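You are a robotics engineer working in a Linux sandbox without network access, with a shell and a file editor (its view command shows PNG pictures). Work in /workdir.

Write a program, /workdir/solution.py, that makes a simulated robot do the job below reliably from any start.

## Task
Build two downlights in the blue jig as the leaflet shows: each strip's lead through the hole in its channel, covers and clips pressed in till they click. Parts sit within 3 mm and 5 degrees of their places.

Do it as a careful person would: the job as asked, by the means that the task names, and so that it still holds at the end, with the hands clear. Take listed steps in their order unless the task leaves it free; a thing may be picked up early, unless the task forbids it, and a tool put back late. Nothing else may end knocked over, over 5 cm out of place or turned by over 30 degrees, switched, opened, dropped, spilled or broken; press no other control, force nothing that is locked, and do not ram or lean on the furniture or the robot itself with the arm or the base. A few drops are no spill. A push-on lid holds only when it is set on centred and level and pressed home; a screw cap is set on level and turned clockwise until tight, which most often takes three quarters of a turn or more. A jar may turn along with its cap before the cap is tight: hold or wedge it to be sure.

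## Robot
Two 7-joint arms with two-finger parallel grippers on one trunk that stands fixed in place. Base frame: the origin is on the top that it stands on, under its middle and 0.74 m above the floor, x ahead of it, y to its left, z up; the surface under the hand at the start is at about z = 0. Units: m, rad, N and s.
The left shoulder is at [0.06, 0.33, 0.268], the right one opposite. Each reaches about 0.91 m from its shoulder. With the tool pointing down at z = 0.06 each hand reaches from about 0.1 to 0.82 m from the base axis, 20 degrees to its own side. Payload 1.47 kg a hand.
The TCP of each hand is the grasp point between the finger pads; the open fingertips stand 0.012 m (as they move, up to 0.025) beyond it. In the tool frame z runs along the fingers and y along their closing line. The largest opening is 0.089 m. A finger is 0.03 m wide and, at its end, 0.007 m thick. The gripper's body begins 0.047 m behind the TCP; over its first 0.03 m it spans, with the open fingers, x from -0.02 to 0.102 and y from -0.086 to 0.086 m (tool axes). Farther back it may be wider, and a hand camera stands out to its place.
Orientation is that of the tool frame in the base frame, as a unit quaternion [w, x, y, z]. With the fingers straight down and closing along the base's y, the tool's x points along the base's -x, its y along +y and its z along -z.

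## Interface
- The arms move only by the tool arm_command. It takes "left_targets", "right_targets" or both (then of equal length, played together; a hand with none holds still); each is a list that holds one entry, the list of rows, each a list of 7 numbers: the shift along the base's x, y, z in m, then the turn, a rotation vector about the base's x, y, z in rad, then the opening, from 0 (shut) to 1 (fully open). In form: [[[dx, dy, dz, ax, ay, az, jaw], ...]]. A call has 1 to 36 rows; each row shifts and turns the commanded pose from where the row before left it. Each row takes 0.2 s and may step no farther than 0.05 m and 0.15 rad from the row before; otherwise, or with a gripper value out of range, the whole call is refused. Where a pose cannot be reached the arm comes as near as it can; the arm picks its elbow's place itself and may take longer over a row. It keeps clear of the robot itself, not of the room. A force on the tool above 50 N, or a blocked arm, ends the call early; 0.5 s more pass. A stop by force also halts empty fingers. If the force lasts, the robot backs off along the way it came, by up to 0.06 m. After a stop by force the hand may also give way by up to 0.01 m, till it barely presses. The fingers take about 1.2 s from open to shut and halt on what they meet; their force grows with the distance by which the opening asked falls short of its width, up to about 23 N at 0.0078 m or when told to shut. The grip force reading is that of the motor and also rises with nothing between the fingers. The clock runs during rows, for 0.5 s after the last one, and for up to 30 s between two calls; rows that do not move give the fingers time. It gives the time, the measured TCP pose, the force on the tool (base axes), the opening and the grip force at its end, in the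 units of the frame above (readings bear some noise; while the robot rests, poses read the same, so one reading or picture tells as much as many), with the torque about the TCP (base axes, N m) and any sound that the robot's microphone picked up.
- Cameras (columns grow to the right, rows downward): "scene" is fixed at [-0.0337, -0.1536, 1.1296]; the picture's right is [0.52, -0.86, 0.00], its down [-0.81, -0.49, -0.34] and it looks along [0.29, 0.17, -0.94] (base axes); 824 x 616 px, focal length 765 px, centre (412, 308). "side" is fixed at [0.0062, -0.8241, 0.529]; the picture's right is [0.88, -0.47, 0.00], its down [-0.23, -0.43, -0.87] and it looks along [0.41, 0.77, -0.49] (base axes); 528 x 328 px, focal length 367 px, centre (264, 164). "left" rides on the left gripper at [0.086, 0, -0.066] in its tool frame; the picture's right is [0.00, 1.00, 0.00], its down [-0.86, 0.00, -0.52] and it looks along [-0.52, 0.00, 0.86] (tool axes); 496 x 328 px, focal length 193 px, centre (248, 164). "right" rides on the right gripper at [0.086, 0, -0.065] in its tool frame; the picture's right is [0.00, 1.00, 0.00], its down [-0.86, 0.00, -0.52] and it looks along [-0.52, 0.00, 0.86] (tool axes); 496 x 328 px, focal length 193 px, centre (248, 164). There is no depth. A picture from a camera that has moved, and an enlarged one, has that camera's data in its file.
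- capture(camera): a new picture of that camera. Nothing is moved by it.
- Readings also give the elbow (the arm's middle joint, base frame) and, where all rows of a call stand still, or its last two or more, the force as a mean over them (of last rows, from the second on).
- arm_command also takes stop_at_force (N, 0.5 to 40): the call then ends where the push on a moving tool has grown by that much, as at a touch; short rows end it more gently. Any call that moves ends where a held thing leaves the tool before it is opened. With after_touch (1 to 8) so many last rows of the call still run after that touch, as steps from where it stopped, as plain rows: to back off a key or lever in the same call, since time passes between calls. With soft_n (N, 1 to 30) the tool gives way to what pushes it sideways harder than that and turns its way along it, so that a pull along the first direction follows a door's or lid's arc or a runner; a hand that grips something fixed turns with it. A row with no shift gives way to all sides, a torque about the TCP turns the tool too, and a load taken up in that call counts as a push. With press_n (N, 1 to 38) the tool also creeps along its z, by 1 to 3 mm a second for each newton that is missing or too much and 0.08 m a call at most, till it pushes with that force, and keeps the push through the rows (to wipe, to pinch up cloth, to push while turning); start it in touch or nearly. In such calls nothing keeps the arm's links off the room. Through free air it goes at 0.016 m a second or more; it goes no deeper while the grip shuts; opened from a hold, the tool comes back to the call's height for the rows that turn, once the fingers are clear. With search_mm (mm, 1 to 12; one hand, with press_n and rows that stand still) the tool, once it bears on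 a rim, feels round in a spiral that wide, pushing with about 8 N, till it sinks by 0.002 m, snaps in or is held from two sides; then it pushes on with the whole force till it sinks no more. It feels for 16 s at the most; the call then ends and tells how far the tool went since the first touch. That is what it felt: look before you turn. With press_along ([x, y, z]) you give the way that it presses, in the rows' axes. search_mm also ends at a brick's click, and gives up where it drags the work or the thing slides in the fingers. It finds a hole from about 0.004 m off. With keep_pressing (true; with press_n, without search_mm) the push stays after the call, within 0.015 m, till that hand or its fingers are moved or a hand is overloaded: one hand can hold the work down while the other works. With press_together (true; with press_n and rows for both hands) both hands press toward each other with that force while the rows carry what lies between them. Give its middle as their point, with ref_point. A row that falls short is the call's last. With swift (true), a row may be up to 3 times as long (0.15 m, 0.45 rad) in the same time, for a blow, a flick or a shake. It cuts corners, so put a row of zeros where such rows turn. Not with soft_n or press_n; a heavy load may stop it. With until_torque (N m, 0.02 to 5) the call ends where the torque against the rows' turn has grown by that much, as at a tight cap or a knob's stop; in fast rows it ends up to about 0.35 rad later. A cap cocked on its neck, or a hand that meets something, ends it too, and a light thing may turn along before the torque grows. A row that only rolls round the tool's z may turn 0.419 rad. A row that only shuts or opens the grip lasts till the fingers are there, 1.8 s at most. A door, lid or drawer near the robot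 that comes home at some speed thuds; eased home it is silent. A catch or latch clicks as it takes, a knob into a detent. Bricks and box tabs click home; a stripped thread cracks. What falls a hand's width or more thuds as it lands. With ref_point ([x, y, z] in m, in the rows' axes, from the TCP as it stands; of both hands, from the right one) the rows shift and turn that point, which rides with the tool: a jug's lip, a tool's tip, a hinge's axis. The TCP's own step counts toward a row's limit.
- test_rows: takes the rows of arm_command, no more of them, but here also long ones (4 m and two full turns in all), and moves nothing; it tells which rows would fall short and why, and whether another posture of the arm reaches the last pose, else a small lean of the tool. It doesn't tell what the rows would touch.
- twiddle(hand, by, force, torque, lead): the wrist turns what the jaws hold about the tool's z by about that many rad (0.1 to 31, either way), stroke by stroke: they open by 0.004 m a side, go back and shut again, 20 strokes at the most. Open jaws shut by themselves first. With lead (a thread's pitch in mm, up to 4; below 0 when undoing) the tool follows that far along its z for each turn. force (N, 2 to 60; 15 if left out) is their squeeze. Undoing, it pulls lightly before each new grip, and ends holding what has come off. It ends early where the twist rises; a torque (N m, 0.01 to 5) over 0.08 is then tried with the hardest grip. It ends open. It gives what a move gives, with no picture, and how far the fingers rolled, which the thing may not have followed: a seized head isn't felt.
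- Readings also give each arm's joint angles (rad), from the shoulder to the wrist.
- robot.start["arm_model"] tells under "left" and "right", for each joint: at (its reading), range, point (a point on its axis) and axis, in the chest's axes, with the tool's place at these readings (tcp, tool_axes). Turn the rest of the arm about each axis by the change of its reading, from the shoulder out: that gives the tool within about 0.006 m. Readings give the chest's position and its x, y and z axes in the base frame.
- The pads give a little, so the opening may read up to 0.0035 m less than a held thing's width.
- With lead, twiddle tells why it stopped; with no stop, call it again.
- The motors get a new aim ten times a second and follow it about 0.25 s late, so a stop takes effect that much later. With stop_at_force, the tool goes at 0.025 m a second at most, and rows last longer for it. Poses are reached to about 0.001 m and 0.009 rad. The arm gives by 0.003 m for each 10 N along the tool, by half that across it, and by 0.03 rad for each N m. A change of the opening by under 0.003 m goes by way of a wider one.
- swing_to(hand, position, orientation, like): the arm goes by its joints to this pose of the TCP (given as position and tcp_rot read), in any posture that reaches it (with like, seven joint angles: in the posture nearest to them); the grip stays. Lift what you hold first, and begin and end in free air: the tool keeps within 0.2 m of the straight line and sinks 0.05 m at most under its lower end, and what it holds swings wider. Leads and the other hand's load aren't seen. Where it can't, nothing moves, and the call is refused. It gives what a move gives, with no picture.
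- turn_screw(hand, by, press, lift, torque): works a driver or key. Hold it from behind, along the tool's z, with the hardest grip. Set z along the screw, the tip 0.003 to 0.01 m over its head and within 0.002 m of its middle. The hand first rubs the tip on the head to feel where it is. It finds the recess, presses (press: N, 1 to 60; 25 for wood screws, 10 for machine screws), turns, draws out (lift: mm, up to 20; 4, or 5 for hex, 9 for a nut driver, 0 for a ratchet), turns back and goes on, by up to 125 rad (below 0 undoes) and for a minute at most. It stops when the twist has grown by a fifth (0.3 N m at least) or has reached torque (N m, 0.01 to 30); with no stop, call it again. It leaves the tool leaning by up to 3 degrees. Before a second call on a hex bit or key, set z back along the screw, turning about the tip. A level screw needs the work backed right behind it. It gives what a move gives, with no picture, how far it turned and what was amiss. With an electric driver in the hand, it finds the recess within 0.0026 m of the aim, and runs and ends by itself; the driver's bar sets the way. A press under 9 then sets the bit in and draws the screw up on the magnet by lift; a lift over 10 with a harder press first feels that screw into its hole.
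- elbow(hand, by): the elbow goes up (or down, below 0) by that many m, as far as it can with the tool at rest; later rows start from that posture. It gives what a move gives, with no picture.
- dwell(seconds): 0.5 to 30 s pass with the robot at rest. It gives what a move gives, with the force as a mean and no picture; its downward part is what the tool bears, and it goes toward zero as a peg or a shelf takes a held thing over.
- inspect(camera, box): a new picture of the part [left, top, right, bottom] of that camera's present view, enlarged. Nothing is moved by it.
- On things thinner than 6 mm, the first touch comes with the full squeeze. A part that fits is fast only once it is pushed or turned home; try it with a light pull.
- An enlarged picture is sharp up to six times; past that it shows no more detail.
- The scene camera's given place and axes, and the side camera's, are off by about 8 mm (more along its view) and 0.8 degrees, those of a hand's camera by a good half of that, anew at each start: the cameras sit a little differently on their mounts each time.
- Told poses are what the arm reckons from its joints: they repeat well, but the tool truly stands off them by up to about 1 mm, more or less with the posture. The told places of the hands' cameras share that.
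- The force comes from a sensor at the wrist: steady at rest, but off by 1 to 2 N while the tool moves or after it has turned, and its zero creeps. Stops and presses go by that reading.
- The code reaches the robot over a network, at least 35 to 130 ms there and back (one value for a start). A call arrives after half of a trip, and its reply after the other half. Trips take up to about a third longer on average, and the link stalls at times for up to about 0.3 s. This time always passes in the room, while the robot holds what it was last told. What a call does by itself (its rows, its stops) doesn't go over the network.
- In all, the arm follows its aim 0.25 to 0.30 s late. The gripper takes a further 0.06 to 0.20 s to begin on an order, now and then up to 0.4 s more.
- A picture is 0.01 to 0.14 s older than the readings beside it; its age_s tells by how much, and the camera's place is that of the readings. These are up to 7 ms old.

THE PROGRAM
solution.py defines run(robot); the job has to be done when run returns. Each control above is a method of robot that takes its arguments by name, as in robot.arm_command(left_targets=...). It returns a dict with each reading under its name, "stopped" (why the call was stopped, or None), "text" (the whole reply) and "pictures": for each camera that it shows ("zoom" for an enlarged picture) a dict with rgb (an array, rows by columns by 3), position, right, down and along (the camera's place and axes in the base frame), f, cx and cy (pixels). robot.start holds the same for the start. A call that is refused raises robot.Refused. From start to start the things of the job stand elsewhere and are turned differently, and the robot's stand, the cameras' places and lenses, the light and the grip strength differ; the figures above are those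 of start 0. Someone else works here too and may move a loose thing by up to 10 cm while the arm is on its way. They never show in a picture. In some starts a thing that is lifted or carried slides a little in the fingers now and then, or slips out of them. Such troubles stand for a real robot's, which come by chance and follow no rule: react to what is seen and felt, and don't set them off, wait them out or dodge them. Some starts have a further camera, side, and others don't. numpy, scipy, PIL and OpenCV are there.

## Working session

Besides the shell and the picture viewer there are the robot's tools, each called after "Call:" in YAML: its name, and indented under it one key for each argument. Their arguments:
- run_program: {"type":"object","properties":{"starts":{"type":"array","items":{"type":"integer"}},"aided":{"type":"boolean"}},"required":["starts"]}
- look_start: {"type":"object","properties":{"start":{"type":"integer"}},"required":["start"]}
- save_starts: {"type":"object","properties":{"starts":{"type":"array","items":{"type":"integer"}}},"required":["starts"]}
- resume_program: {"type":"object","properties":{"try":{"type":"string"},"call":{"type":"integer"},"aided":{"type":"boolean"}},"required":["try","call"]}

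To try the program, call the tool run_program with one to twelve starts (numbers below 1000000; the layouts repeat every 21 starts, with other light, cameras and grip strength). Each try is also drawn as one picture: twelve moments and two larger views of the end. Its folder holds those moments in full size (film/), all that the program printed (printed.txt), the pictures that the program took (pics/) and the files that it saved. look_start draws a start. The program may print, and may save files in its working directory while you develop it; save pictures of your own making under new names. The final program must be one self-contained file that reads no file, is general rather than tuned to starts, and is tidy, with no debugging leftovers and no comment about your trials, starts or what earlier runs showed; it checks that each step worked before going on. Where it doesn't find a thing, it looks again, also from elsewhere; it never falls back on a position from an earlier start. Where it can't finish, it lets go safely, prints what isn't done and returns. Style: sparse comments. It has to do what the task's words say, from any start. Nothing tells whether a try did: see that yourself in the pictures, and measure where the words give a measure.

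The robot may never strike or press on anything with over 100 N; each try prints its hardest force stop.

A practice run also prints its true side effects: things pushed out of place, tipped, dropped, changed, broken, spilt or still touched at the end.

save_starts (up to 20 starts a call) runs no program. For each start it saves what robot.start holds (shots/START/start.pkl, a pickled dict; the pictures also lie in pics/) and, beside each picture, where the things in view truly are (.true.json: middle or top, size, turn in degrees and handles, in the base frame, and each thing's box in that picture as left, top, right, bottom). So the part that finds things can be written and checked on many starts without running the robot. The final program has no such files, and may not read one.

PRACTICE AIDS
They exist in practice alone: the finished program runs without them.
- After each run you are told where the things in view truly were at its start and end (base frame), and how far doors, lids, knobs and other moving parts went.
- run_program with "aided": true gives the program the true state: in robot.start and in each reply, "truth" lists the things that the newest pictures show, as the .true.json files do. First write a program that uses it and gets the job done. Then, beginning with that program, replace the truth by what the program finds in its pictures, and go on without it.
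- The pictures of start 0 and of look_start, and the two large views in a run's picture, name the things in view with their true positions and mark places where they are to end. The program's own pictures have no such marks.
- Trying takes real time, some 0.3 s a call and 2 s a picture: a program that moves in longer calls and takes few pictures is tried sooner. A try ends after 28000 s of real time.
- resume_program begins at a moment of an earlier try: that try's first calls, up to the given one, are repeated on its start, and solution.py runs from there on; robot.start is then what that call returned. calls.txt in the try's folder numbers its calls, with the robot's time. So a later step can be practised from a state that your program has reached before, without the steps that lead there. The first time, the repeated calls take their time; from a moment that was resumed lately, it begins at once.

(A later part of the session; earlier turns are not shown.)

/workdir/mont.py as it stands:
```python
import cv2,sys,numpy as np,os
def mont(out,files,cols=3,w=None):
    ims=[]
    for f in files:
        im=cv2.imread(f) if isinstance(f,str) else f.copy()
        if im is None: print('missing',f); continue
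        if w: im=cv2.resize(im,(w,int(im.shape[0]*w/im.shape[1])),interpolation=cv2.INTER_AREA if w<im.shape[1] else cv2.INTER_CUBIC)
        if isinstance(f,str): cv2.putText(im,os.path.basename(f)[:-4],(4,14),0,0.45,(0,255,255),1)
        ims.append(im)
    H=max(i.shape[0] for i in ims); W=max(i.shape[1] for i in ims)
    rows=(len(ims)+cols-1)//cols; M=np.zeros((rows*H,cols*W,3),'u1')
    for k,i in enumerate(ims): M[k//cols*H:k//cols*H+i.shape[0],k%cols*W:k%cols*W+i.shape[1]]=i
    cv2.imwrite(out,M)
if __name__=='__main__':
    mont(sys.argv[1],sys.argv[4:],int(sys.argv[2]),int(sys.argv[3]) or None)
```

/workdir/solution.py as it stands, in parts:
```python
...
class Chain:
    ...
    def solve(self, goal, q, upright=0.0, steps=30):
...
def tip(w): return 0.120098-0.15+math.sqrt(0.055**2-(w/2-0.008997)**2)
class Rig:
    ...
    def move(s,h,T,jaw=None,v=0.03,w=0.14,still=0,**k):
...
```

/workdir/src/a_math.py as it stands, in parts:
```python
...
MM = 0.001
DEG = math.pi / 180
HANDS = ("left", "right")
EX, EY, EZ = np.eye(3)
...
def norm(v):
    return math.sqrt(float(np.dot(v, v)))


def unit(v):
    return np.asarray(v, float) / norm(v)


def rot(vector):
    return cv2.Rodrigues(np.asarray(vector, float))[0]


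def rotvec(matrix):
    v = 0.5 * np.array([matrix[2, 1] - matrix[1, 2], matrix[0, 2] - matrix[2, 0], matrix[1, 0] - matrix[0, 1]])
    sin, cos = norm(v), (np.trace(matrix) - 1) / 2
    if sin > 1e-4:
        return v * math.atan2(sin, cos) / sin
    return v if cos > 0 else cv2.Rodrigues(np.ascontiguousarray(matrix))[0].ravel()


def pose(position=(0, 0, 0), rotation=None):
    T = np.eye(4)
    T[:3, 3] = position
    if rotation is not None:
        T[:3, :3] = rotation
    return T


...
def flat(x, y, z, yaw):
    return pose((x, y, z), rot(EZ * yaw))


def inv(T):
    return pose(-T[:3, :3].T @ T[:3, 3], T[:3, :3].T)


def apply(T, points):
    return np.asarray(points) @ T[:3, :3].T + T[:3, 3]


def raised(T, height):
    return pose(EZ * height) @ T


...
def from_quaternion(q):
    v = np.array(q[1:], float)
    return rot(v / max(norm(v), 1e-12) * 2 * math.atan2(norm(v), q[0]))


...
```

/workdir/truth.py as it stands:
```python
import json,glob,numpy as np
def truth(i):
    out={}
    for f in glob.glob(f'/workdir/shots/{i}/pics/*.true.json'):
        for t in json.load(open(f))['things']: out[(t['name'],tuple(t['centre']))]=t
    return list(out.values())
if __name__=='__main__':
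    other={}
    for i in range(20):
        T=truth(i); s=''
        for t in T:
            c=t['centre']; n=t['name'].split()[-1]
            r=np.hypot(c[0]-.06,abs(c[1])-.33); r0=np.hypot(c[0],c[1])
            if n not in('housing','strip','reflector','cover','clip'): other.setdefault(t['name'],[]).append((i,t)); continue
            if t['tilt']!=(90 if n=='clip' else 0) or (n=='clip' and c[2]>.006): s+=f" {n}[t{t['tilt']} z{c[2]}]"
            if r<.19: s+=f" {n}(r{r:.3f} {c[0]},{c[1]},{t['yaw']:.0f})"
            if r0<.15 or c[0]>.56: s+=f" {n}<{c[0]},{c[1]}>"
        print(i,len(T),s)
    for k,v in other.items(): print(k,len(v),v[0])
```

View /workdir/v/a.png

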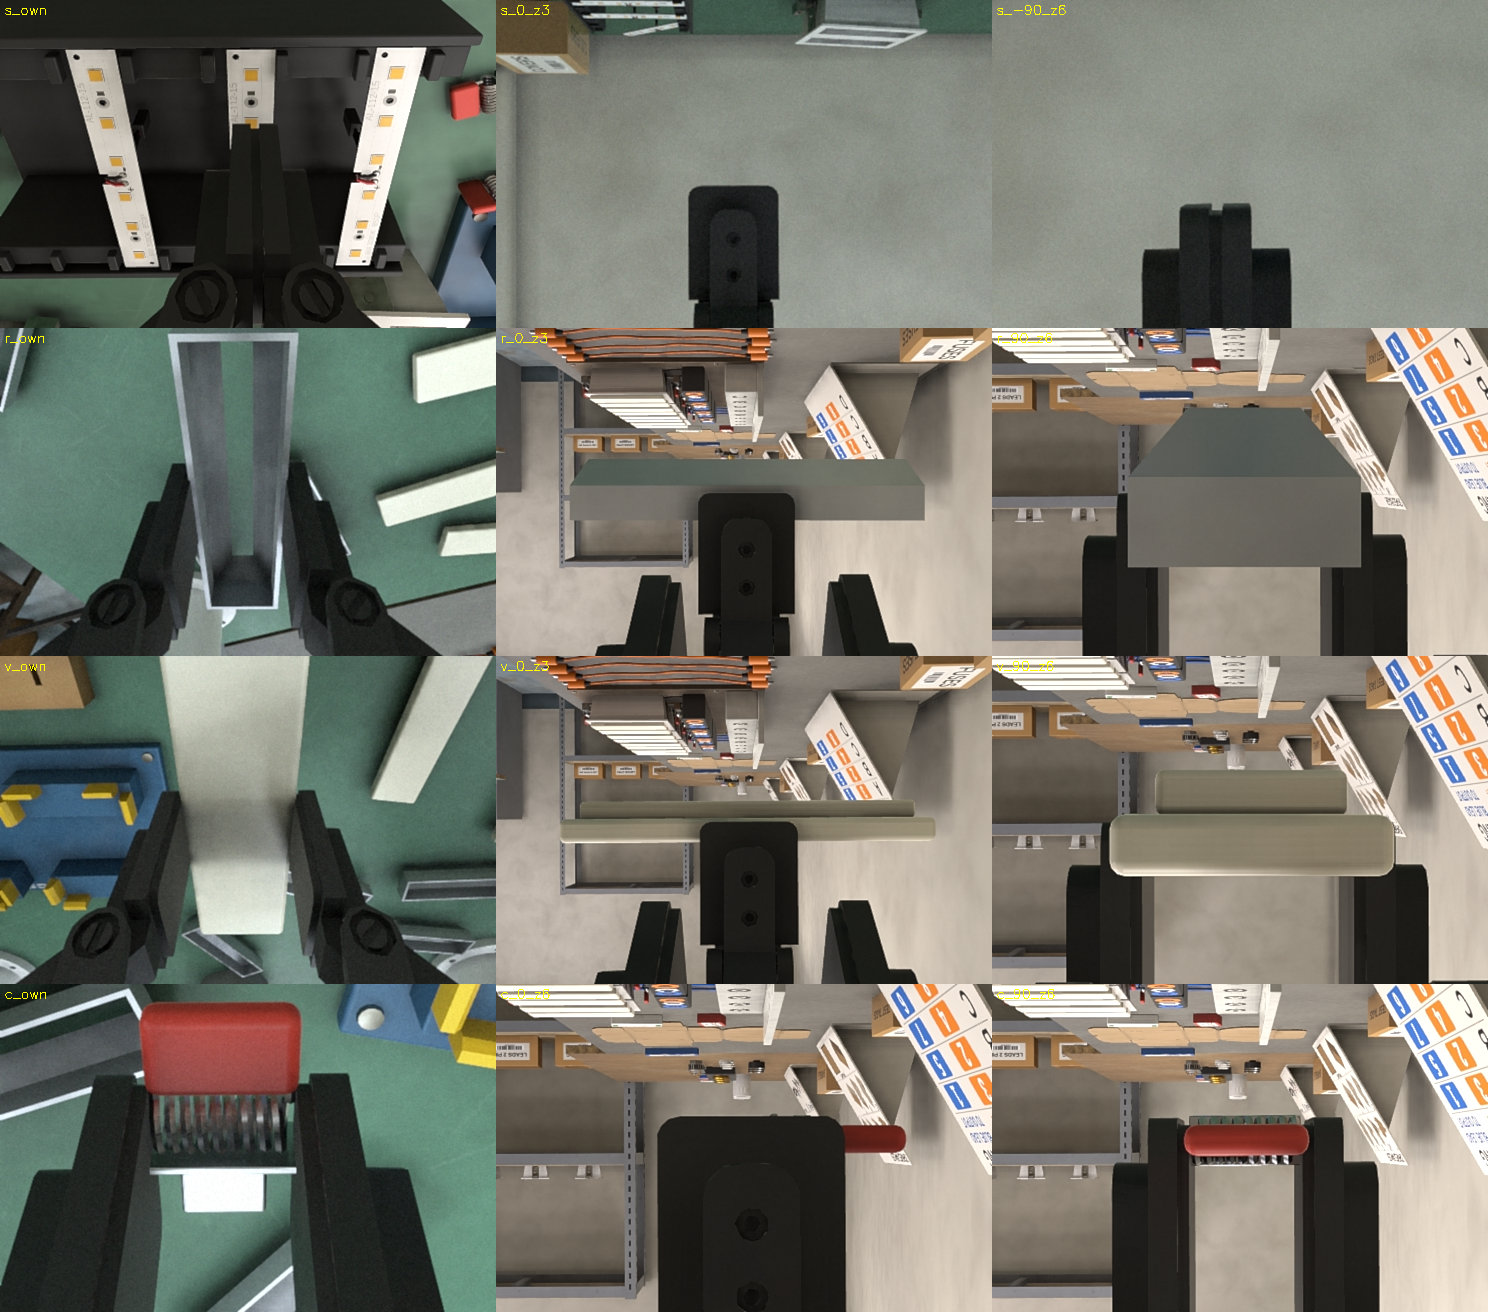

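View /workdir/v/b.png

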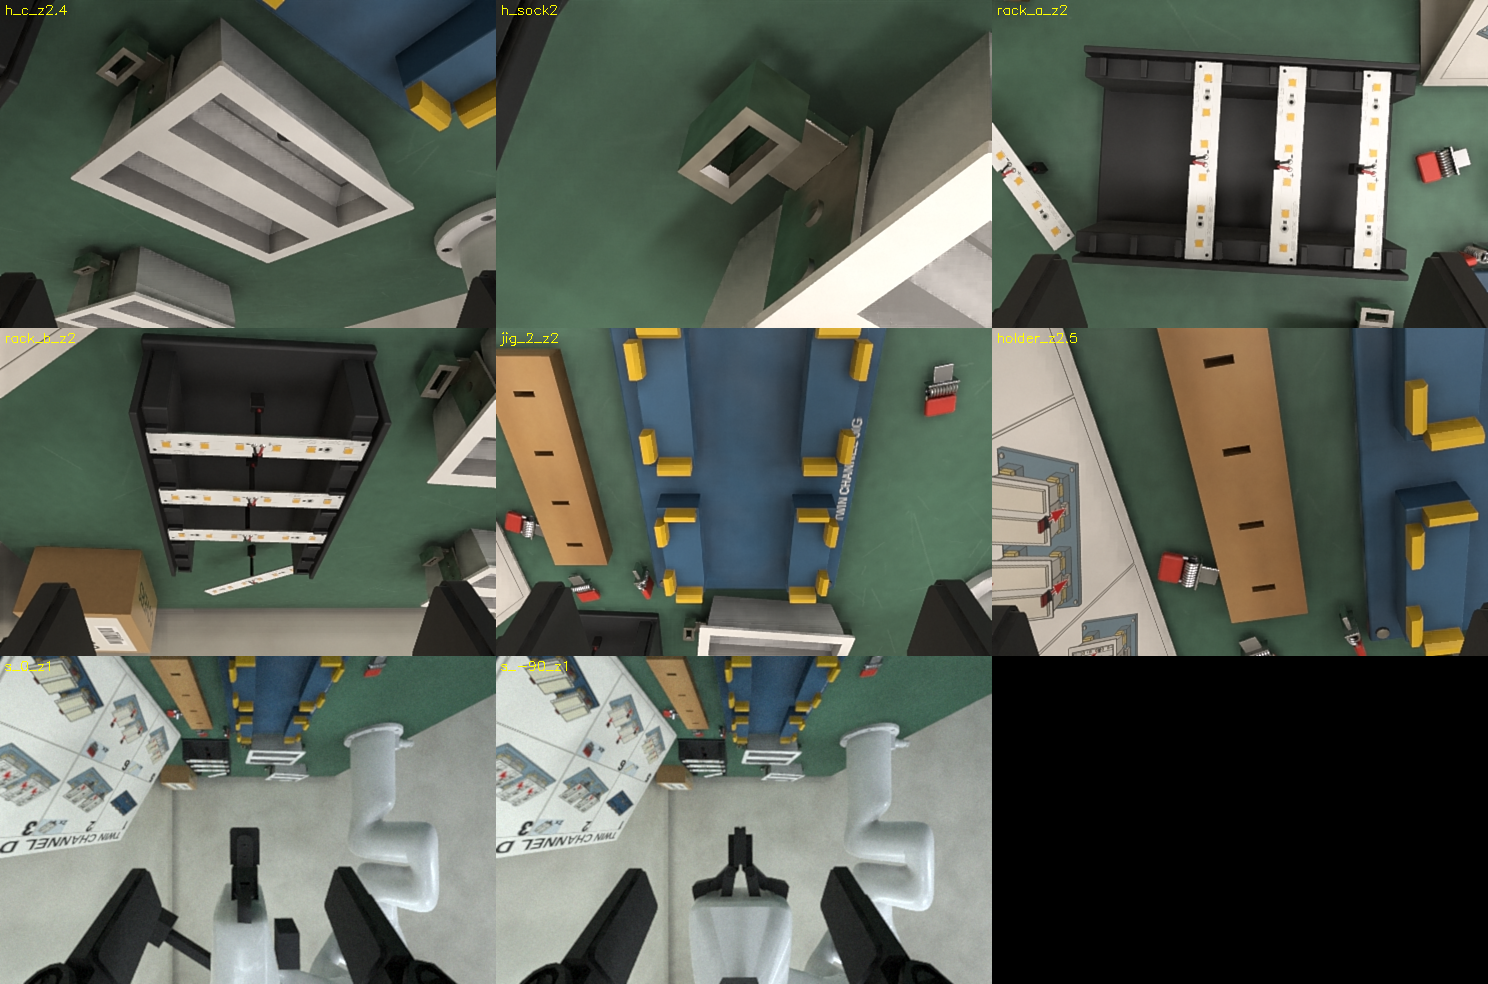

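```bash
cd /workdir
cat > dev/geo.py <<'EOF'
import sys,pickle,glob; sys.path.insert(0,'/workdir/src'); sys.path.insert(0,'/workdir')
from a_math import *
from scipy.optimize import least_squares
from mont import mont
np.set_printoptions(precision=4,suppress=True,linewidth=170)
class Pic:
    def __init__(s,f):
        p=pickle.load(open(f,'rb')); s.raw=p; s.rgb=p['rgb']; s.f,s.cx,s.cy=p['f'],p['cx'],p['cy']; s.hand=p['hand']
        U,_,V=np.linalg.svd(np.array([p['right'],p['down'],p['along']]).T)
        s.told=pose(p['position'],U@V); s.T=s.told.copy()
        r,g,b=cv2.split(cv2.GaussianBlur(s.rgb.astype('f4'),(0,0),0.7))
        s.ch={'bright':(r+g+b)/3,'yellow':(r+g)/2-b,'red':r-(g+b)/2,'blue':2*(b-g),'green':2*g-r-b,'warm':r-b}
        l=p['last']; s.tool={h:pose(l[h+'_position'],from_quaternion(l[h+'_tcp_rot'])) for h in HANDS}
    def proj(s,P,T=None,k=1):
        c=apply(inv(s.T if T is None else T),P); return c[...,:2]/c[...,2:]*s.f*k+[s.cx-.5,s.cy-.5]
    def ray(s,u,v): return s.T[:3,:3]@unit([(u+.5-s.cx)/s.f,(v+.5-s.cy)/s.f,1])
    def hit(s,u,v,z,n=EZ):
        d=s.ray(u,v); return s.T[:3,3]+d*(z-s.T[:3,3]@n)/(d@n)
def tri(obs):
    M=np.zeros((3,3)); b=np.zeros(3)
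    for p,u,v in obs:
        d=p.ray(u,v); Q=np.eye(3)-np.outer(d,d); M+=Q; b+=Q@p.T[:3,3]
    return np.linalg.solve(M,b)
def tw(x): return pose(x[:3],rot(x[3:6]))
def rect(x0,x1,y0,y1,z): return np.array([[x0,y0,z],[x1,y0,z],[x1,y1,z],[x0,y1,z]],float)
def box(x0,x1,y0,y1,z0,z1): return np.vstack([rect(x0,x1,y0,y1,z0),rect(x0,x1,y0,y1,z1)])
DIRS=np.array([unit(d) for d in itertools.product((0,.5,1),repeat=3) if max(d)==1])
def rbox(x0,x1,y0,y1,z0,z1,r):
    return np.vstack([np.array([x1-r if a>0 else x0+r,y1-r if b>0 else y0+r,z1-r if c>0 else z0+r])+r*DIRS*[a,b,c] for a,b,c in itertools.product((-1,1),repeat=3)])
def measure(p,outs,T,R,thr=4):
    I,J,S,M,N,sg=[],[],[],[],[],[]; off=0
    for V,ch,sign in outs:
        uv=p.proj(apply(T,V*MM)); h=cv2.convexHull(uv.astype('f4'),returnPoints=False).ravel()
        for i,j in zip(h,np.roll(h,-1)):
            d=uv[j]-uv[i]; L=norm(d)
            if L<2 or L>5000: continue
            n=np.array([d[1],-d[0]])/L; k=max(1,int(L/4)); t=(np.arange(k)+.5)/k
            c=uv[i]+t[:,None]*d; ok=(c[:,0]>3)&(c[:,0]<492)&(c[:,1]>3)&(c[:,1]<324); c=c[ok]; t=t[ok]
            if not len(c): continue
            o=np.arange(-R-1,R+1.1,.5); G=(c[:,None]+o[None,:,None]*n).astype('f4')
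            pr=cv2.remap(p.ch[ch],G[...,0],G[...,1],cv2.INTER_CUBIC,borderMode=cv2.BORDER_REPLICATE)
            g=pr[:,:-2]-pr[:,2:]; g=g*sign if sign else abs(g); o=o[1:-1]
            pk=(g[:,1:-1]>=g[:,:-2])&(g[:,1:-1]>g[:,2:])
            b=np.argmax(pk*g[:,1:-1]*np.exp(-.5*(o[1:-1]/R)**2),1)+1; a=np.arange(len(c))
            y0,y1,y2=g[a,b-1],g[a,b],g[a,b+1]; e=o[b]+.25*(y0-y2)/np.minimum(y0-2*y1+y2,-1e-6)
            for q in np.nonzero((y1>thr)&pk[a,b-1])[0]: I.append(i+off);J.append(j+off);S.append(t[q]);M.append(c[q]+e[q]*n);N.append(n);sg.append(sign)
        off+=len(V)
    return np.array(I,int),np.array(J,int),np.array(S),np.array(M).reshape(-1,2),np.array(N).reshape(-1,2),np.array(sg)
def fit(pics,model,par,T,free=(),mount=None,fitmount=False,dof=range(6),Rs=(16,10,6,3,2,2),fk=False,frames=None,bias=True,thr=4):
    par=dict(par); mount=np.eye(4) if mount is None else mount; dof=list(dof); k=1; frames=frames or [np.eye(4)]*len(pics)
    for R in Rs:
        for p in pics: p.T=p.told@mount
        ms=[measure(p,model(**par),F@T,R,thr) for p,F in zip(pics,frames)]
        fr=list(free) if R<8 else []
        def un(x):
            d=np.zeros(6); d[dof]=x[:6][dof]
            return T@tw(d*MM*[1,1,1,10,10,10]),mount@tw(x[6:12]*MM*[1,1,1,5,5,5]*fitmount),dict(par,**{n:par[n]+v for n,v in zip(fr,x[14:])}),x[12]*bias,1+x[13]*.001*fk
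        def res(x,sp=False):
            T2,m2,p2,b,k=un(x); V=np.vstack([o[0] for o in model(**p2)])*MM; out=[]
            for p,F,(I,J,S,M,N,sg) in zip(pics,frames,ms):
                P=V[I]+S[:,None]*(V[J]-V[I]); out.append(((p.proj(apply(F@T2,P),p.told@m2,k)-M)*N).sum(1)+b*sg)
            return out if sp else np.concatenate(out+[x*.05])
        r=least_squares(res,np.zeros(14+len(fr)),loss='cauchy',f_scale=R/5,diff_step=None,max_nfev=25)
        e=res(r.x,True); T,mount,par,b,k=un(r.x)
    for p in pics: p.T=p.told@mount
    print('med',[(len(x),round(float(np.median(abs(x))),2)) for x in e if len(x)],'bias',round(b,2),'k',round(k,4))
    print(' T',T[:3,3],rotvec(T[:3,:3])/DEG,'mount',mount[:3,3]*1000,rotvec(mount[:3,:3])/DEG); print(' ',{n:round(float(v),2) for n,v in par.items()})
    return T,mount,par
def draw(p,outs,T,s=1):
    im=cv2.resize(np.ascontiguousarray(p.rgb[...,::-1]),None,fx=s,fy=s,interpolation=cv2.INTER_CUBIC)
    for V,_,_ in outs:
        uv=(p.proj(apply(T,V*MM))+.5)*s-.5; h=cv2.convexHull(uv.astype('f4'))
        cv2.polylines(im,[np.round(h*16).astype('i4')],True,(255,0,255),1,cv2.LINE_AA,4)
    return im
def ortho(p,T,w,h,res=0.25):
    X,Y=np.meshgrid(np.arange(-w,w,res),np.arange(h,-h,-res)); uv=p.proj(apply(T,np.stack([X,Y,0*X],-1)*MM)).astype('f4')
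    return cv2.remap(np.ascontiguousarray(p.rgb[...,::-1]),uv[...,0],uv[...,1],cv2.INTER_CUBIC)
def L(run,*names): return [Pic(f'/workdir/runs/{run}/{n}.pkl') for n in names]
EOF
cat > dev/g1.py <<'EOF'
from geo import *
def housing(l,w,c,a,b): return [(rect(-l,l,-w,w,48),'bright',1),(rect(-c,c,a,b,48),'bright',-1),(rect(-c,c,-b,-a,48),'bright',-1)]
P=L('004_start1','h_top_z3','h_a_z2.6','h_c_z2.4','h_d_z2.8')+L('003_start1','h_top_z3','h_top_z1','h_a_z3','h_b_z3')+L('004_start1','jig_0_z1','jig_3_z1','jig_5_z1')
T,m,par=fit(P,housing,dict(l=71,w=52,c=61.5,a=10,b=42),flat(.306,.366,0,174*DEG),free='lwcab',fitmount=True)
fit(P,housing,par,T,free='lwcab',mount=m,fitmount=True,fk=True,Rs=(3,2))
for p in P: fit([p],housing,par,T,mount=m,Rs=(3,2))
pickle.dump((T,m),open('/workdir/dev/m1.pkl','wb'))
EOF
cd dev; python3 g1.py | grep -v "^  {'l': 7[01].*xx" | cut -c1-200; head -14 ../runs/004_start1/log.txt | cut -c1-220; grep -i -A1 -B1 refus ../runs/004_start1/log.txt
```

```text
med [(708, 0.21), (553, 0.6), (443, 0.75), (647, 0.16), (706, 0.17), (232, 0.1), (621, 0.3), (609, 0.18), (182, 0.15), (91, 0.29), (231, 0.14)] bias 0.24 k 1.0
 T [ 0.3067  0.3668 -0.0006] [  0.1075  -0.0303 173.8022] mount [-1.6893 -0.322   8.625 ] [-0.0133  0.0492  0.1582]
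  {'l': 70.37, 'w': 51.91, 'c': 60.87, 'a': 9.96, 'b': 41.89}
med [(712, 0.21), (556, 0.54), (444, 0.7), (650, 0.15), (708, 0.17), (232, 0.09), (623, 0.36), (613, 0.18), (186, 0.14), (90, 0.29), (233, 0.12)] bias 0.25 k 0.9974
 T [ 0.3067  0.3668 -0.0005] [  0.1142  -0.0504 173.8076] mount [-1.7454 -0.237   9.1852] [0.0074 0.0629 0.1543]
  {'l': 70.35, 'w': 51.9, 'c': 60.87, 'a': 9.95, 'b': 41.89}
med [(708, 0.1)] bias 0.24 k 1.0
 T [ 0.3068  0.3668 -0.0006] [  0.2729   0.0911 173.8308] mount [-1.6893 -0.322   8.625 ] [-0.0133  0.0492  0.1582]
  {'l': 70.37, 'w': 51.91, 'c': 60.87, 'a': 9.96, 'b': 41.89}
med [(553, 0.09)] bias 0.22 k 1.0
 T [ 0.3067  0.3665 -0.0004] [  0.2383   0.0894 173.788 ] mount [-1.6893 -0.322   8.625 ] [-0.0133  0.0492  0.1582]
  {'l': 70.37, 'w': 51.91, 'c': 60.87, 'a': 9.96, 'b': 41.89}
med [(443, 0.08)] bias 0.21 k 1.0
 T [ 0.3069  0.3672 -0.0004] [  0.1183  -0.089  173.7851] mount [-1.6893 -0.322   8.625 ] [-0.0133  0.0492  0.1582]
  {'l': 70.37, 'w': 51.91, 'c': 60.87, 'a': 9.96, 'b': 41.89}
med [(646, 0.14)] bias 0.25 k 1.0
 T [ 0.3068  0.3668 -0.0007] [  0.0635  -0.0205 173.7917] mount [-1.6893 -0.322   8.625 ] [-0.0133  0.0492  0.1582]
  {'l': 70.37, 'w': 51.91, 'c': 60.87, 'a': 9.96, 'b': 41.89}
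med [(706, 0.05)] bias 0.25 k 1.0
 T [ 0.3067  0.3669 -0.0006] [  0.0578  -0.0122 173.794 ] mount [-1.6893 -0.322   8.625 ] [-0.0133  0.0492  0.1582]
  {'l': 70.37, 'w': 51.91, 'c': 60.87, 'a': 9.96, 'b': 41.89}
med [(232, 0.05)] bias 0.19 k 1.0
 T [ 0.3066  0.3666 -0.0004] [  0.2394   0.5941 173.7766] mount [-1.6893 -0.322   8.625 ] [-0.0133  0.0492  0.1582]
  {'l': 70.37, 'w': 51.91, 'c': 60.87, 'a': 9.96, 'b': 41.89}
med [(620, 0.06)] bias 0.16 k 1.0
 T [ 0.3066  0.367  -0.0009] [  0.1105   0.029  173.8254] mount [-1.6893 -0.322   8.625 ] [-0.0133  0.0492  0.1582]
  {'l': 70.37, 'w': 51.91, 'c': 60.87, 'a': 9.96, 'b': 41.89}
med [(609, 0.11)] bias 0.21 k 1.0
 T [ 0.3065  0.3667 -0.0005] [  0.2075   0.0593 173.7593] mount [-1.6893 -0.322   8.625 ] [-0.0133  0.0492  0.1582]
  {'l': 70.37, 'w': 51.91, 'c': 60.87, 'a': 9.96, 'b': 41.89}
med [(184, 0.11)] bias 0.23 k 1.0
 T [ 0.3065  0.3667 -0.0003] [  0.1254  -0.2998 173.8021] mount [-1.6893 -0.322   8.625 ] [-0.0133  0.0492  0.1582]
  {'l': 70.37, 'w': 51.91, 'c': 60.87, 'a': 9.96, 'b': 41.89}
med [(91, 0.09)] bias 0.22 k 1.0
 T [0.3076 0.3651 0.0011] [  0.0106  -0.0864 173.7019] mount [-1.6893 -0.322   8.625 ] [-0.0133  0.0492  0.1582]
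  {'l': 70.37, 'w': 51.91, 'c': 60.87, 'a': 9.96, 'b': 41.89}
med [(233, 0.1)] bias 0.28 k 1.0
 T [0.307  0.3664 0.0002] [  0.1771   0.034  173.7823] mount [-1.6893 -0.322   8.625 ] [-0.0133  0.0492  0.1582]
  {'l': 70.37, 'w': 51.91, 'c': 60.87, 'a': 9.96, 'b': 41.89}
want [-0.07 -0.65 -0.    2.54 -0.    1.24 -0.07]
swing right [ 0.35 -0.35  0.25] err [-0.1  0.   0.2] 0.0057 t 3.3 [-0.07 -0.65 -0.    2.55  0.    1.24 -0.07] [-1.8, -0.4, 1.3] 0.0888  
want [ 0.1  -0.64 -0.    2.54  0.    1.24  0.1 ]
swing left [0.35 0.3  0.25] err [-0.1 -0.2 -0.2] 0.002 t 6.9 [ 0.12 -0.64 -0.01  2.54 -0.    1.24  0.11] [-0.4, -0.2, 0.1] 0.0888  
want [ 0.47 -0.66  0.01  2.8  -0.53  1.26  2.17]
swing left [0.3018 0.3261 0.1792] err [-0.3 -0.1 -0.1] 0.004 t 10.1 [ 0.48 -0.67 -0.    2.8  -0.53  1.26  2.17] [-0.3, 0.2, 0.3] 0.0888  
move left [0.3018 0.3261 0.1792] err [-0.3  0.  -0.1] 0.0028 t 11.3 [ 0.48 -0.67 -0.    2.8  -0.53  1.26  2.17] [-0.4, -0.2, 0.3] 0.0888  {'left_mean force': [-0.28, -0.06, 0.24], 'right_mean force': [-2.0, -0.18, 1.22]}
want [-0.56 -0.47 -0.    2.67  0.21  1.11  0.8 ]
swing left [0.3141 0.4427 0.1639] err [-0.3 -0.2 -0.2] 0.0039 t 13.8 [-0.55 -0.47 -0.01  2.66  0.2   1.11  0.8 ] [-0.4, 0.3, -0.1] 0.0888  
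move left [0.3141 0.4427 0.1639] err [-0.3 -0.4 -0.1] 0.0034 t 15.0 [-0.55 -0.47 -0.01  2.66  0.2   1.11  0.81] [-0.2, 0.4, 0.2] 0.0888  {'left_mean force': [-0.37, 0.15, 0.12], 'right_mean force': [-2.16, -0.28, 1.34]}
want [-0.06 -0.22  0.    2.43 -0.04  1.17 -0.15]
swing left [0.3827 0.3579 0.1639] err [ 0.1 -0.5  0.4] 0.0008 t 17.0 [-0.06 -0.22  0.    2.43 -0.04  1.17 -0.14] [-0.2, 0.2, 0.5] 0.0888  
move left [0.3827 0.3579 0.1639] err [ 0.  -0.1  0.4] 0.0023 t 18.2 [-0.07 -0.22  0.01  2.43 -0.04  1.17 -0.14] [-0.1, 0.1, 0.8] 0.0888  {'left_mean force': [0.02, 0.18, 0.63], 'right_mean force': [-2.16, -0.14, 1.49]}
want [ 0.28 -0.14  0.    2.42 -0.24  1.23 -0.47]
want [ 0.01 -0.58 -0.09  3.19  0.37  0.09 -0.55]
REFUSED it found no way there; nothing moved
want [-0.25 -0.73 -0.    2.78  0.2   1.17 -2.01]
```

```bash
cd /workdir/dev; cat >> geo.py <<'EOF'
def grid(p,T,w,h,res=0.25,step=10):
    im=ortho(p,T,w,h,res); im=(255*(im/255.)**0.7).astype('u1'); o=im.copy()
    for x in range(-(int(w)//step)*step,int(w)+1,step):
        u=int(round((x+w)/res)); cv2.line(o,(u,0),(u,im.shape[0]),(255,255,255),1)
        if x%(2*step)==0: cv2.putText(im,str(x),(u-8,10),0,.35,(0,255,255),1)
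    for y in range(-(int(h)//step)*step,int(h)+1,step):
        v=int(round((h-y)/res)); cv2.line(o,(0,v),(im.shape[1],v),(255,255,255),1)
        if y%(2*step)==0: cv2.putText(im,str(y),(0,v+3),0,.35,(0,255,255),1)
    return cv2.addWeighted(im,.8,o,.2,0)
def LM(run,*names):
    P=L(run,*names); m=pickle.load(open('/workdir/dev/m1.pkl','rb'))[1]
    for p in P:
        if p.hand=='left': p.told=raised(p.told@m,0.0005); p.T=p.told
    return P
EOF
cat > g2.py <<'EOF'
from geo import *
P=LM('004_start1',*[f'jig_{i}_z2' for i in range(6)])
mont('../v/a.png',[cv2.resize(np.ascontiguousarray(p.rgb[...,::-1]),None,fx=1.5,fy=1.5,interpolation=cv2.INTER_CUBIC) for p in (P[0],P[2],P[3])]+[grid(P[0],flat(.33,.18,.01,math.pi/2),148,98,.4)],2)
EOF
python3 g2.py
```

```text
(no output)
```

View /workdir/v/a.png

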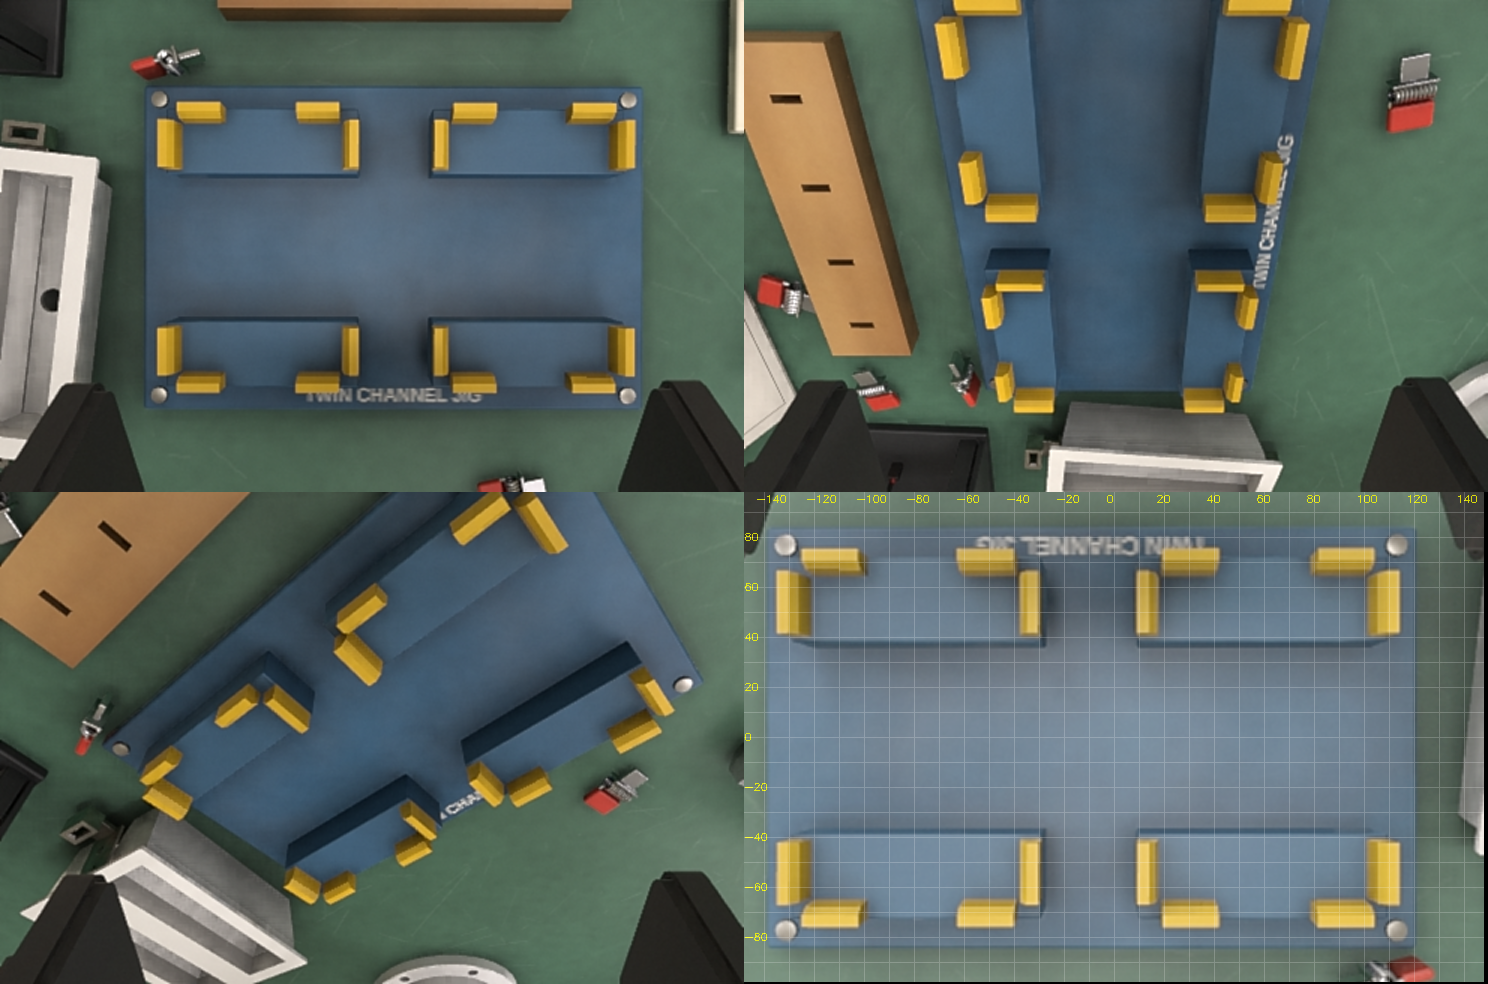

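```bash
cd /workdir/dev; cat > g3.py <<'EOF'
from geo import *
P=LM('004_start1',*[f'jig_{i}_z2' for i in range(6)])+LM('003_start1','jig_z2','jig_a_z2','jig_a_z4')
def jig(n,a,b,t,z0,z1,c,h,e0,e1,s0,s1,px,py,pz,bx,sx,sy,sz):
    out=[]; prof=[(0,z0),(t,z0),(t,z1),(c,z1),(0,z1-h)]
    for k,i,j in itertools.product((-1,1),repeat=3):
        out.append((np.array([[i*(a+u),k*n+j*e,z] for u,z in prof for e in (e0,e1)]),'yellow',1))
        out.append((np.array([[i*s,k*n+j*(b+u),z] for u,z in prof for s in (s0,s1)]),'yellow',1))
    out.append((box(-px,px,-py,py,0,pz),'blue',1))
    an=np.arange(8)*np.pi/4
    for i,j in itertools.product((-1,1),repeat=2): out.append((np.c_[i*sx+4.1*np.cos(an),j*sy+4.1*np.sin(an),0*an+sz],'bright',1))
    return out
par=dict(n=62,a=62,b=41,t=6,z0=28,z1=42,c=3,h=5,e0=17,e1=37,s0=37,s1=60,px=84,py=131,pz=10,bx=35,sx=77,sy=124,sz=11)
T,m,par=fit(P,jig,par,flat(.33,.1685,0,0),free=list(par),dof=[0,1,5],Rs=(7,7,5,4,3,2,2),thr=8)
ims=[draw(p,jig(**par),T,1.5) for p in (P[3],P[8])]
pickle.dump(T,open('jigT.pkl','wb'))
TH=flat(.3067,.3668,0,173.8*DEG)
P=LM('004_start1','h_top_z3','h_a_z2.6','h_c_z2.4','h_d_z2.8','h_sock2','h_sock','h_b_z2')+LM('003_start1','h_top_z6','h_b_z3','h_sock','h_a_z3')
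def sock(s0,s1,sw,sz,f0,f1,fw):
    return [o for i in(-1,1) for o in [(rect(i*s0,i*s1,-sw,sw,sz),'red',1),(rect(i*f0,i*f1,-fw,fw,sz),'bright',0)]]
_,_,p1=fit([P[0],P[4],P[5],P[9]],sock,dict(s0=74.5,s1=87.5,sw=10.5,sz=18,f0=77,f1=85,fw=8),TH,free='s0 s1 sw sz f0 f1 fw'.split(),dof=[],Rs=(7.9,7.9,7,5,3,2,2),bias=False,thr=2)
an=np.arange(24)*np.pi/12
def hole(r,z,y): return [(np.c_[r*np.cos(an),i*y+r*np.sin(an),0*an+z],'bright',-1) for i in(-1,1)]
_,_,p2=fit([P[0],P[3],P[7],P[8],P[6]],hole,dict(r=6,z=25,y=26),TH,free='rzy',dof=[],Rs=(7,5,3,2,2),bias=False)
ims+=[draw(P[4],sock(**p1),TH,1.5),draw(P[6],hole(**p2),TH,1.5)]
ims+=[grid(P[1],TH@pose([0,-0.046,0.024],rot(EX*np.pi/2)),93,40,.25,5),grid(P[5],TH@pose([-0.0875,0,0],np.array([[0,-1,0],[0,0,1],[-1,0,0.]]).T),37,24,.1,2)]
mont('../v/a.png',ims,2)
EOF
python3 g3.py
```

```text
med [(614, 0.24), (495, 0.35), (468, 0.16), (429, 0.37), (531, 0.27), (532, 0.32), (692, 0.43), (434, 0.25), (365, 0.27)] bias 0.03 k 1.0
 T [0.3303 0.1707 0.    ] [ 0.    0.   -0.02] mount [0. 0. 0.] [0. 0. 0.]
  {'n': 64.84, 'a': 60.5, 'b': 39.52, 't': 7.32, 'z0': 29.98, 'z1': 41.31, 'c': 3.55, 'h': 5.23, 'e0': 18.09, 'e1': 37.77, 's0': 37.93, 's1': 59.65, 'px': 84.37, 'py': 130.38, 'pz': 9.24, 'bx': 35.0, 'sx': 76.68, 'sy': 121.58, 'sz': 12.06}
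med [(88, 0.6), (115, 0.53), (134, 0.09), (111, 0.16)] bias 0.0 k 1.0
 T [0.3067 0.3668 0.    ] [  0.    0.  173.8] mount [0. 0. 0.] [0. 0. 0.]
  {'s0': 76.48, 's1': 87.66, 'sw': 10.55, 'sz': 20.45, 'f0': 79.15, 'f1': 85.03, 'fw': 7.54}
med [(48, 0.2), (48, 0.13), (48, 0.29), (48, 0.16), (28, 0.27)] bias 0.0 k 1.0
 T [0.3067 0.3668 0.    ] [  0.    0.  173.8] mount [0. 0. 0.] [0. 0. 0.]
  {'r': 5.99, 'z': 23.97, 'y': 25.92}
```

View /workdir/v/a.png

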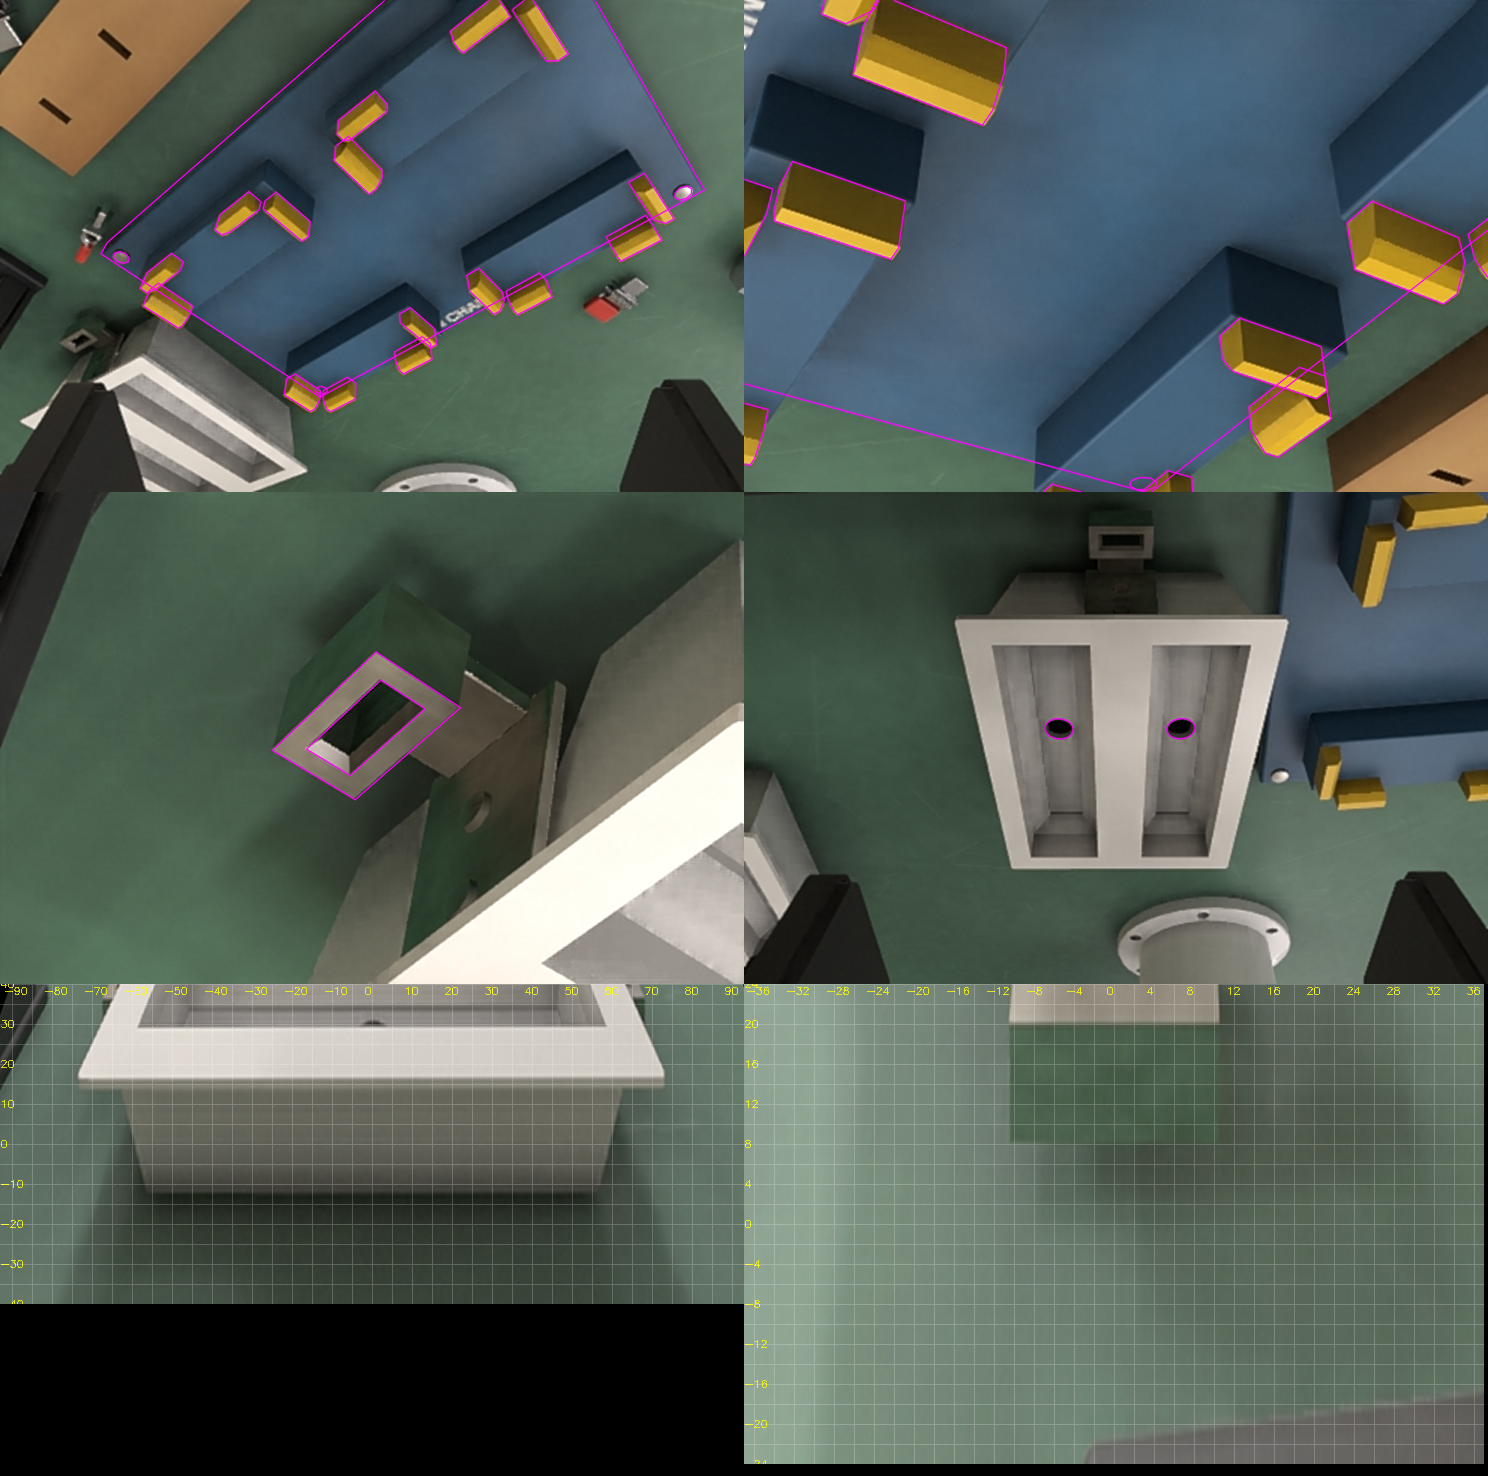

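```bash
cd /workdir/dev; cat > g4.py <<'EOF'
from geo import *
ims=[]
P=LM('004_start1','rack_a_z2','rack_b_z2','rack_c_z2')+LM('003_start1','rack_z2','rack_z4')
def strip(l,w,z,p0,dp,ly,s): return [(rect(-l,l,-w,w,z),'bright',1)]+[(rect(x-s,x+s,ly-s,ly+s,z+.6),'yellow',1) for k in range(3) for x in(p0+k*dp,-p0-k*dp)]
sp=dict(l=56,w=7.5,z=0,p0=9.5,dp=18.5,ly=0,s=2.2)
T,_,sp=fit(P,strip,sp,flat(.488,.42,.052,-3*DEG),free='l w p0 dp ly s'.split(),Rs=(7,5,3,2,2))
Q=LM('003_start1','s_top_z4','s_top_z6','s_a_z4','s_a_z6')
T2,_,sp=fit(Q,strip,sp,flat(.486,.586,.038,36*DEG),free='l w p0 dp ly s'.split(),Rs=(12,7,5,3,2,2))
def plug(x,y0,y1,z0,z1): return [(box(-x,x,y0,y1,z0,z1),'bright',-1)]
_,_,pp=fit([Q[2],Q[3],P[0],P[1],P[2]],plug,dict(x=3.5,y0=-3,y1=3,z0=-38,z1=-28),T2,free='x y0 y1 z0 z1'.split(),dof=[],Rs=(7,7,5,3,2),bias=False)
ims+=[draw(Q[3],strip(**sp)+plug(**pp),T2)]
def rack(a,b,h,t): return [(np.vstack([box(-a,a,-b,b,0,h)]),'green',-1)]
TR,_,rp=fit(P[:4],rack,dict(a=62,b=96,h=58,t=3),flat(.489,.444,0,-3*DEG),free='abh',dof=[0,1,5],Rs=(12,7,7,5,3,2),bias=False)
ims+=[draw(P[1],rack(**rp),TR),grid(P[0],TR@flat(0,0,.05,np.pi/2),105,69,.425)]
ims+=[grid(P[1],TR@pose([0,-rp['b']*MM,0.03],rot(EX*np.pi/2)),75,49,.305,5)]
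P=LM('004_start1','holder_z1','holder_z2.5','jig_0_z1','jig_1_z2','jig_2_z2','jig_4_z2','jig_3_z1')
def holder(a,b,h,s,u,v): return [(box(-a,a,-b,b,0,h),'red',1)]+[(rect(-u,u,k*s-v,k*s+v,h),'bright',-1) for k in(-1.5,-.5,.5,1.5)]
TO,_,hp=fit(P,holder,dict(a=22,b=90,h=20,s=44,u=6.5,v=2),flat(.473,.17,0,0),free='abhsuv',dof=[0,1,5],Rs=(20,12,7,7,5,3,2),bias=False)
ims+=[draw(P[1],holder(**hp),TO)]
P=LM('003_start1','c_top_z6','c_a_z6')+LM('004_start1','jig_2_z2','jig_3_z2')
def clip(w,t,x0,x1,r,fw,fh,f0,f1,bw,bt,b0): return [(rbox(x0,x1,-w,w,-t,t,r),'red',1),(box(f0,f1,-fw,fw,-fh,fh),'green',-1),(rect(b0,f0,-bw,bw,bt),'bright',1)]
TC,_,cp=fit(P,clip,dict(w=10,t=2.5,x0=4.5,x1=17.5,r=2,fw=9.5,fh=4.5,f0=-7,f1=-6,bw=5.5,bt=1,b0=-17.5),flat(.198,.106,.0045,-78*DEG),free='w t x0 x1 r fw fh f0 f1 bw bt b0'.split(),dof=[0,1,2,5],Rs=(20,12,7,7,5,3,2),bias=False)
ims+=[draw(p,clip(**cp),TC) for p in P[:2]]+[grid(P[0],TC,24.8,16.4,.1,2)]
ims+=[LM('004_start1','jig_4_z1')[0].rgb[...,::-1]]
mont('../v/a.png',ims,3)
EOF
python3 g4.py
```

```text
med [(132, 0.22), (120, 0.3), (119, 0.14), (103, 0.16), (195, 0.15)] bias 0.35 k 1.0
 T [0.4881 0.42   0.0531] [ 0.0277  0.1336 -3.4196] mount [0. 0. 0.] [0. 0. 0.]
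  {'l': 55.87, 'w': 7.53, 'z': 0.0, 'p0': 9.43, 'dp': 18.7, 'ly': -0.02, 's': 1.83}
med [(273, 0.14), (324, 0.08), (196, 0.11), (290, 0.11)] bias 0.27 k 1.0
 T [0.487  0.586  0.0395] [ 0.2078  0.1044 35.9219] mount [0. 0. 0.] [0. 0. 0.]
  {'l': 55.83, 'w': 7.5, 'z': 0.0, 'p0': 9.46, 'dp': 18.67, 'ly': -0.0, 's': 1.94}
med [(23, 0.09), (37, 0.06), (9, 1.04), (8, 0.38)] bias 0.0 k 1.0
 T [0.487  0.586  0.0395] [ 0.2078  0.1044 35.9219] mount [0. 0. 0.] [0. 0. 0.]
  {'x': 3.61, 'y0': -2.86, 'y1': 1.8, 'z0': -38.51, 'z1': -27.1}
med [(170, 0.16), (154, 0.47), (87, 0.19), (164, 0.67)] bias 0.0 k 1.0
 T [0.4891 0.4415 0.    ] [ 0.      0.     -3.3652] mount [0. 0. 0.] [0. 0. 0.]
  {'a': 61.12, 'b': 96.55, 'h': 55.25, 't': 3.0}
med [(106, 0.17), (223, 0.22), (96, 0.15), (156, 0.58), (159, 0.14), (140, 0.15), (122, 0.39)] bias -0.0 k 1.0
 T [0.4753 0.1708 0.    ] [ 0.      0.     -0.0399] mount [0. 0. 0.] [0. 0. 0.]
  {'a': 23.19, 'b': 89.97, 'h': 17.51, 's': 43.96, 'u': 6.53, 'v': 1.96}
med [(106, 0.25), (122, 0.23), (33, 0.42), (20, 0.4)] bias 0.0 k 1.0
 T [0.199  0.1058 0.0063] [  0.       0.     -78.3337] mount [0. 0. 0.] [0. 0. 0.]
  {'w': 6.42, 't': 0.73, 'x0': 4.28, 'x1': 16.36, 'r': 1.23, 'fw': 4.87, 'fh': -1.57, 'f0': -6.24, 'f1': -5.39, 'bw': 8.81, 'bt': 0.65, 'b0': -17.81}
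```

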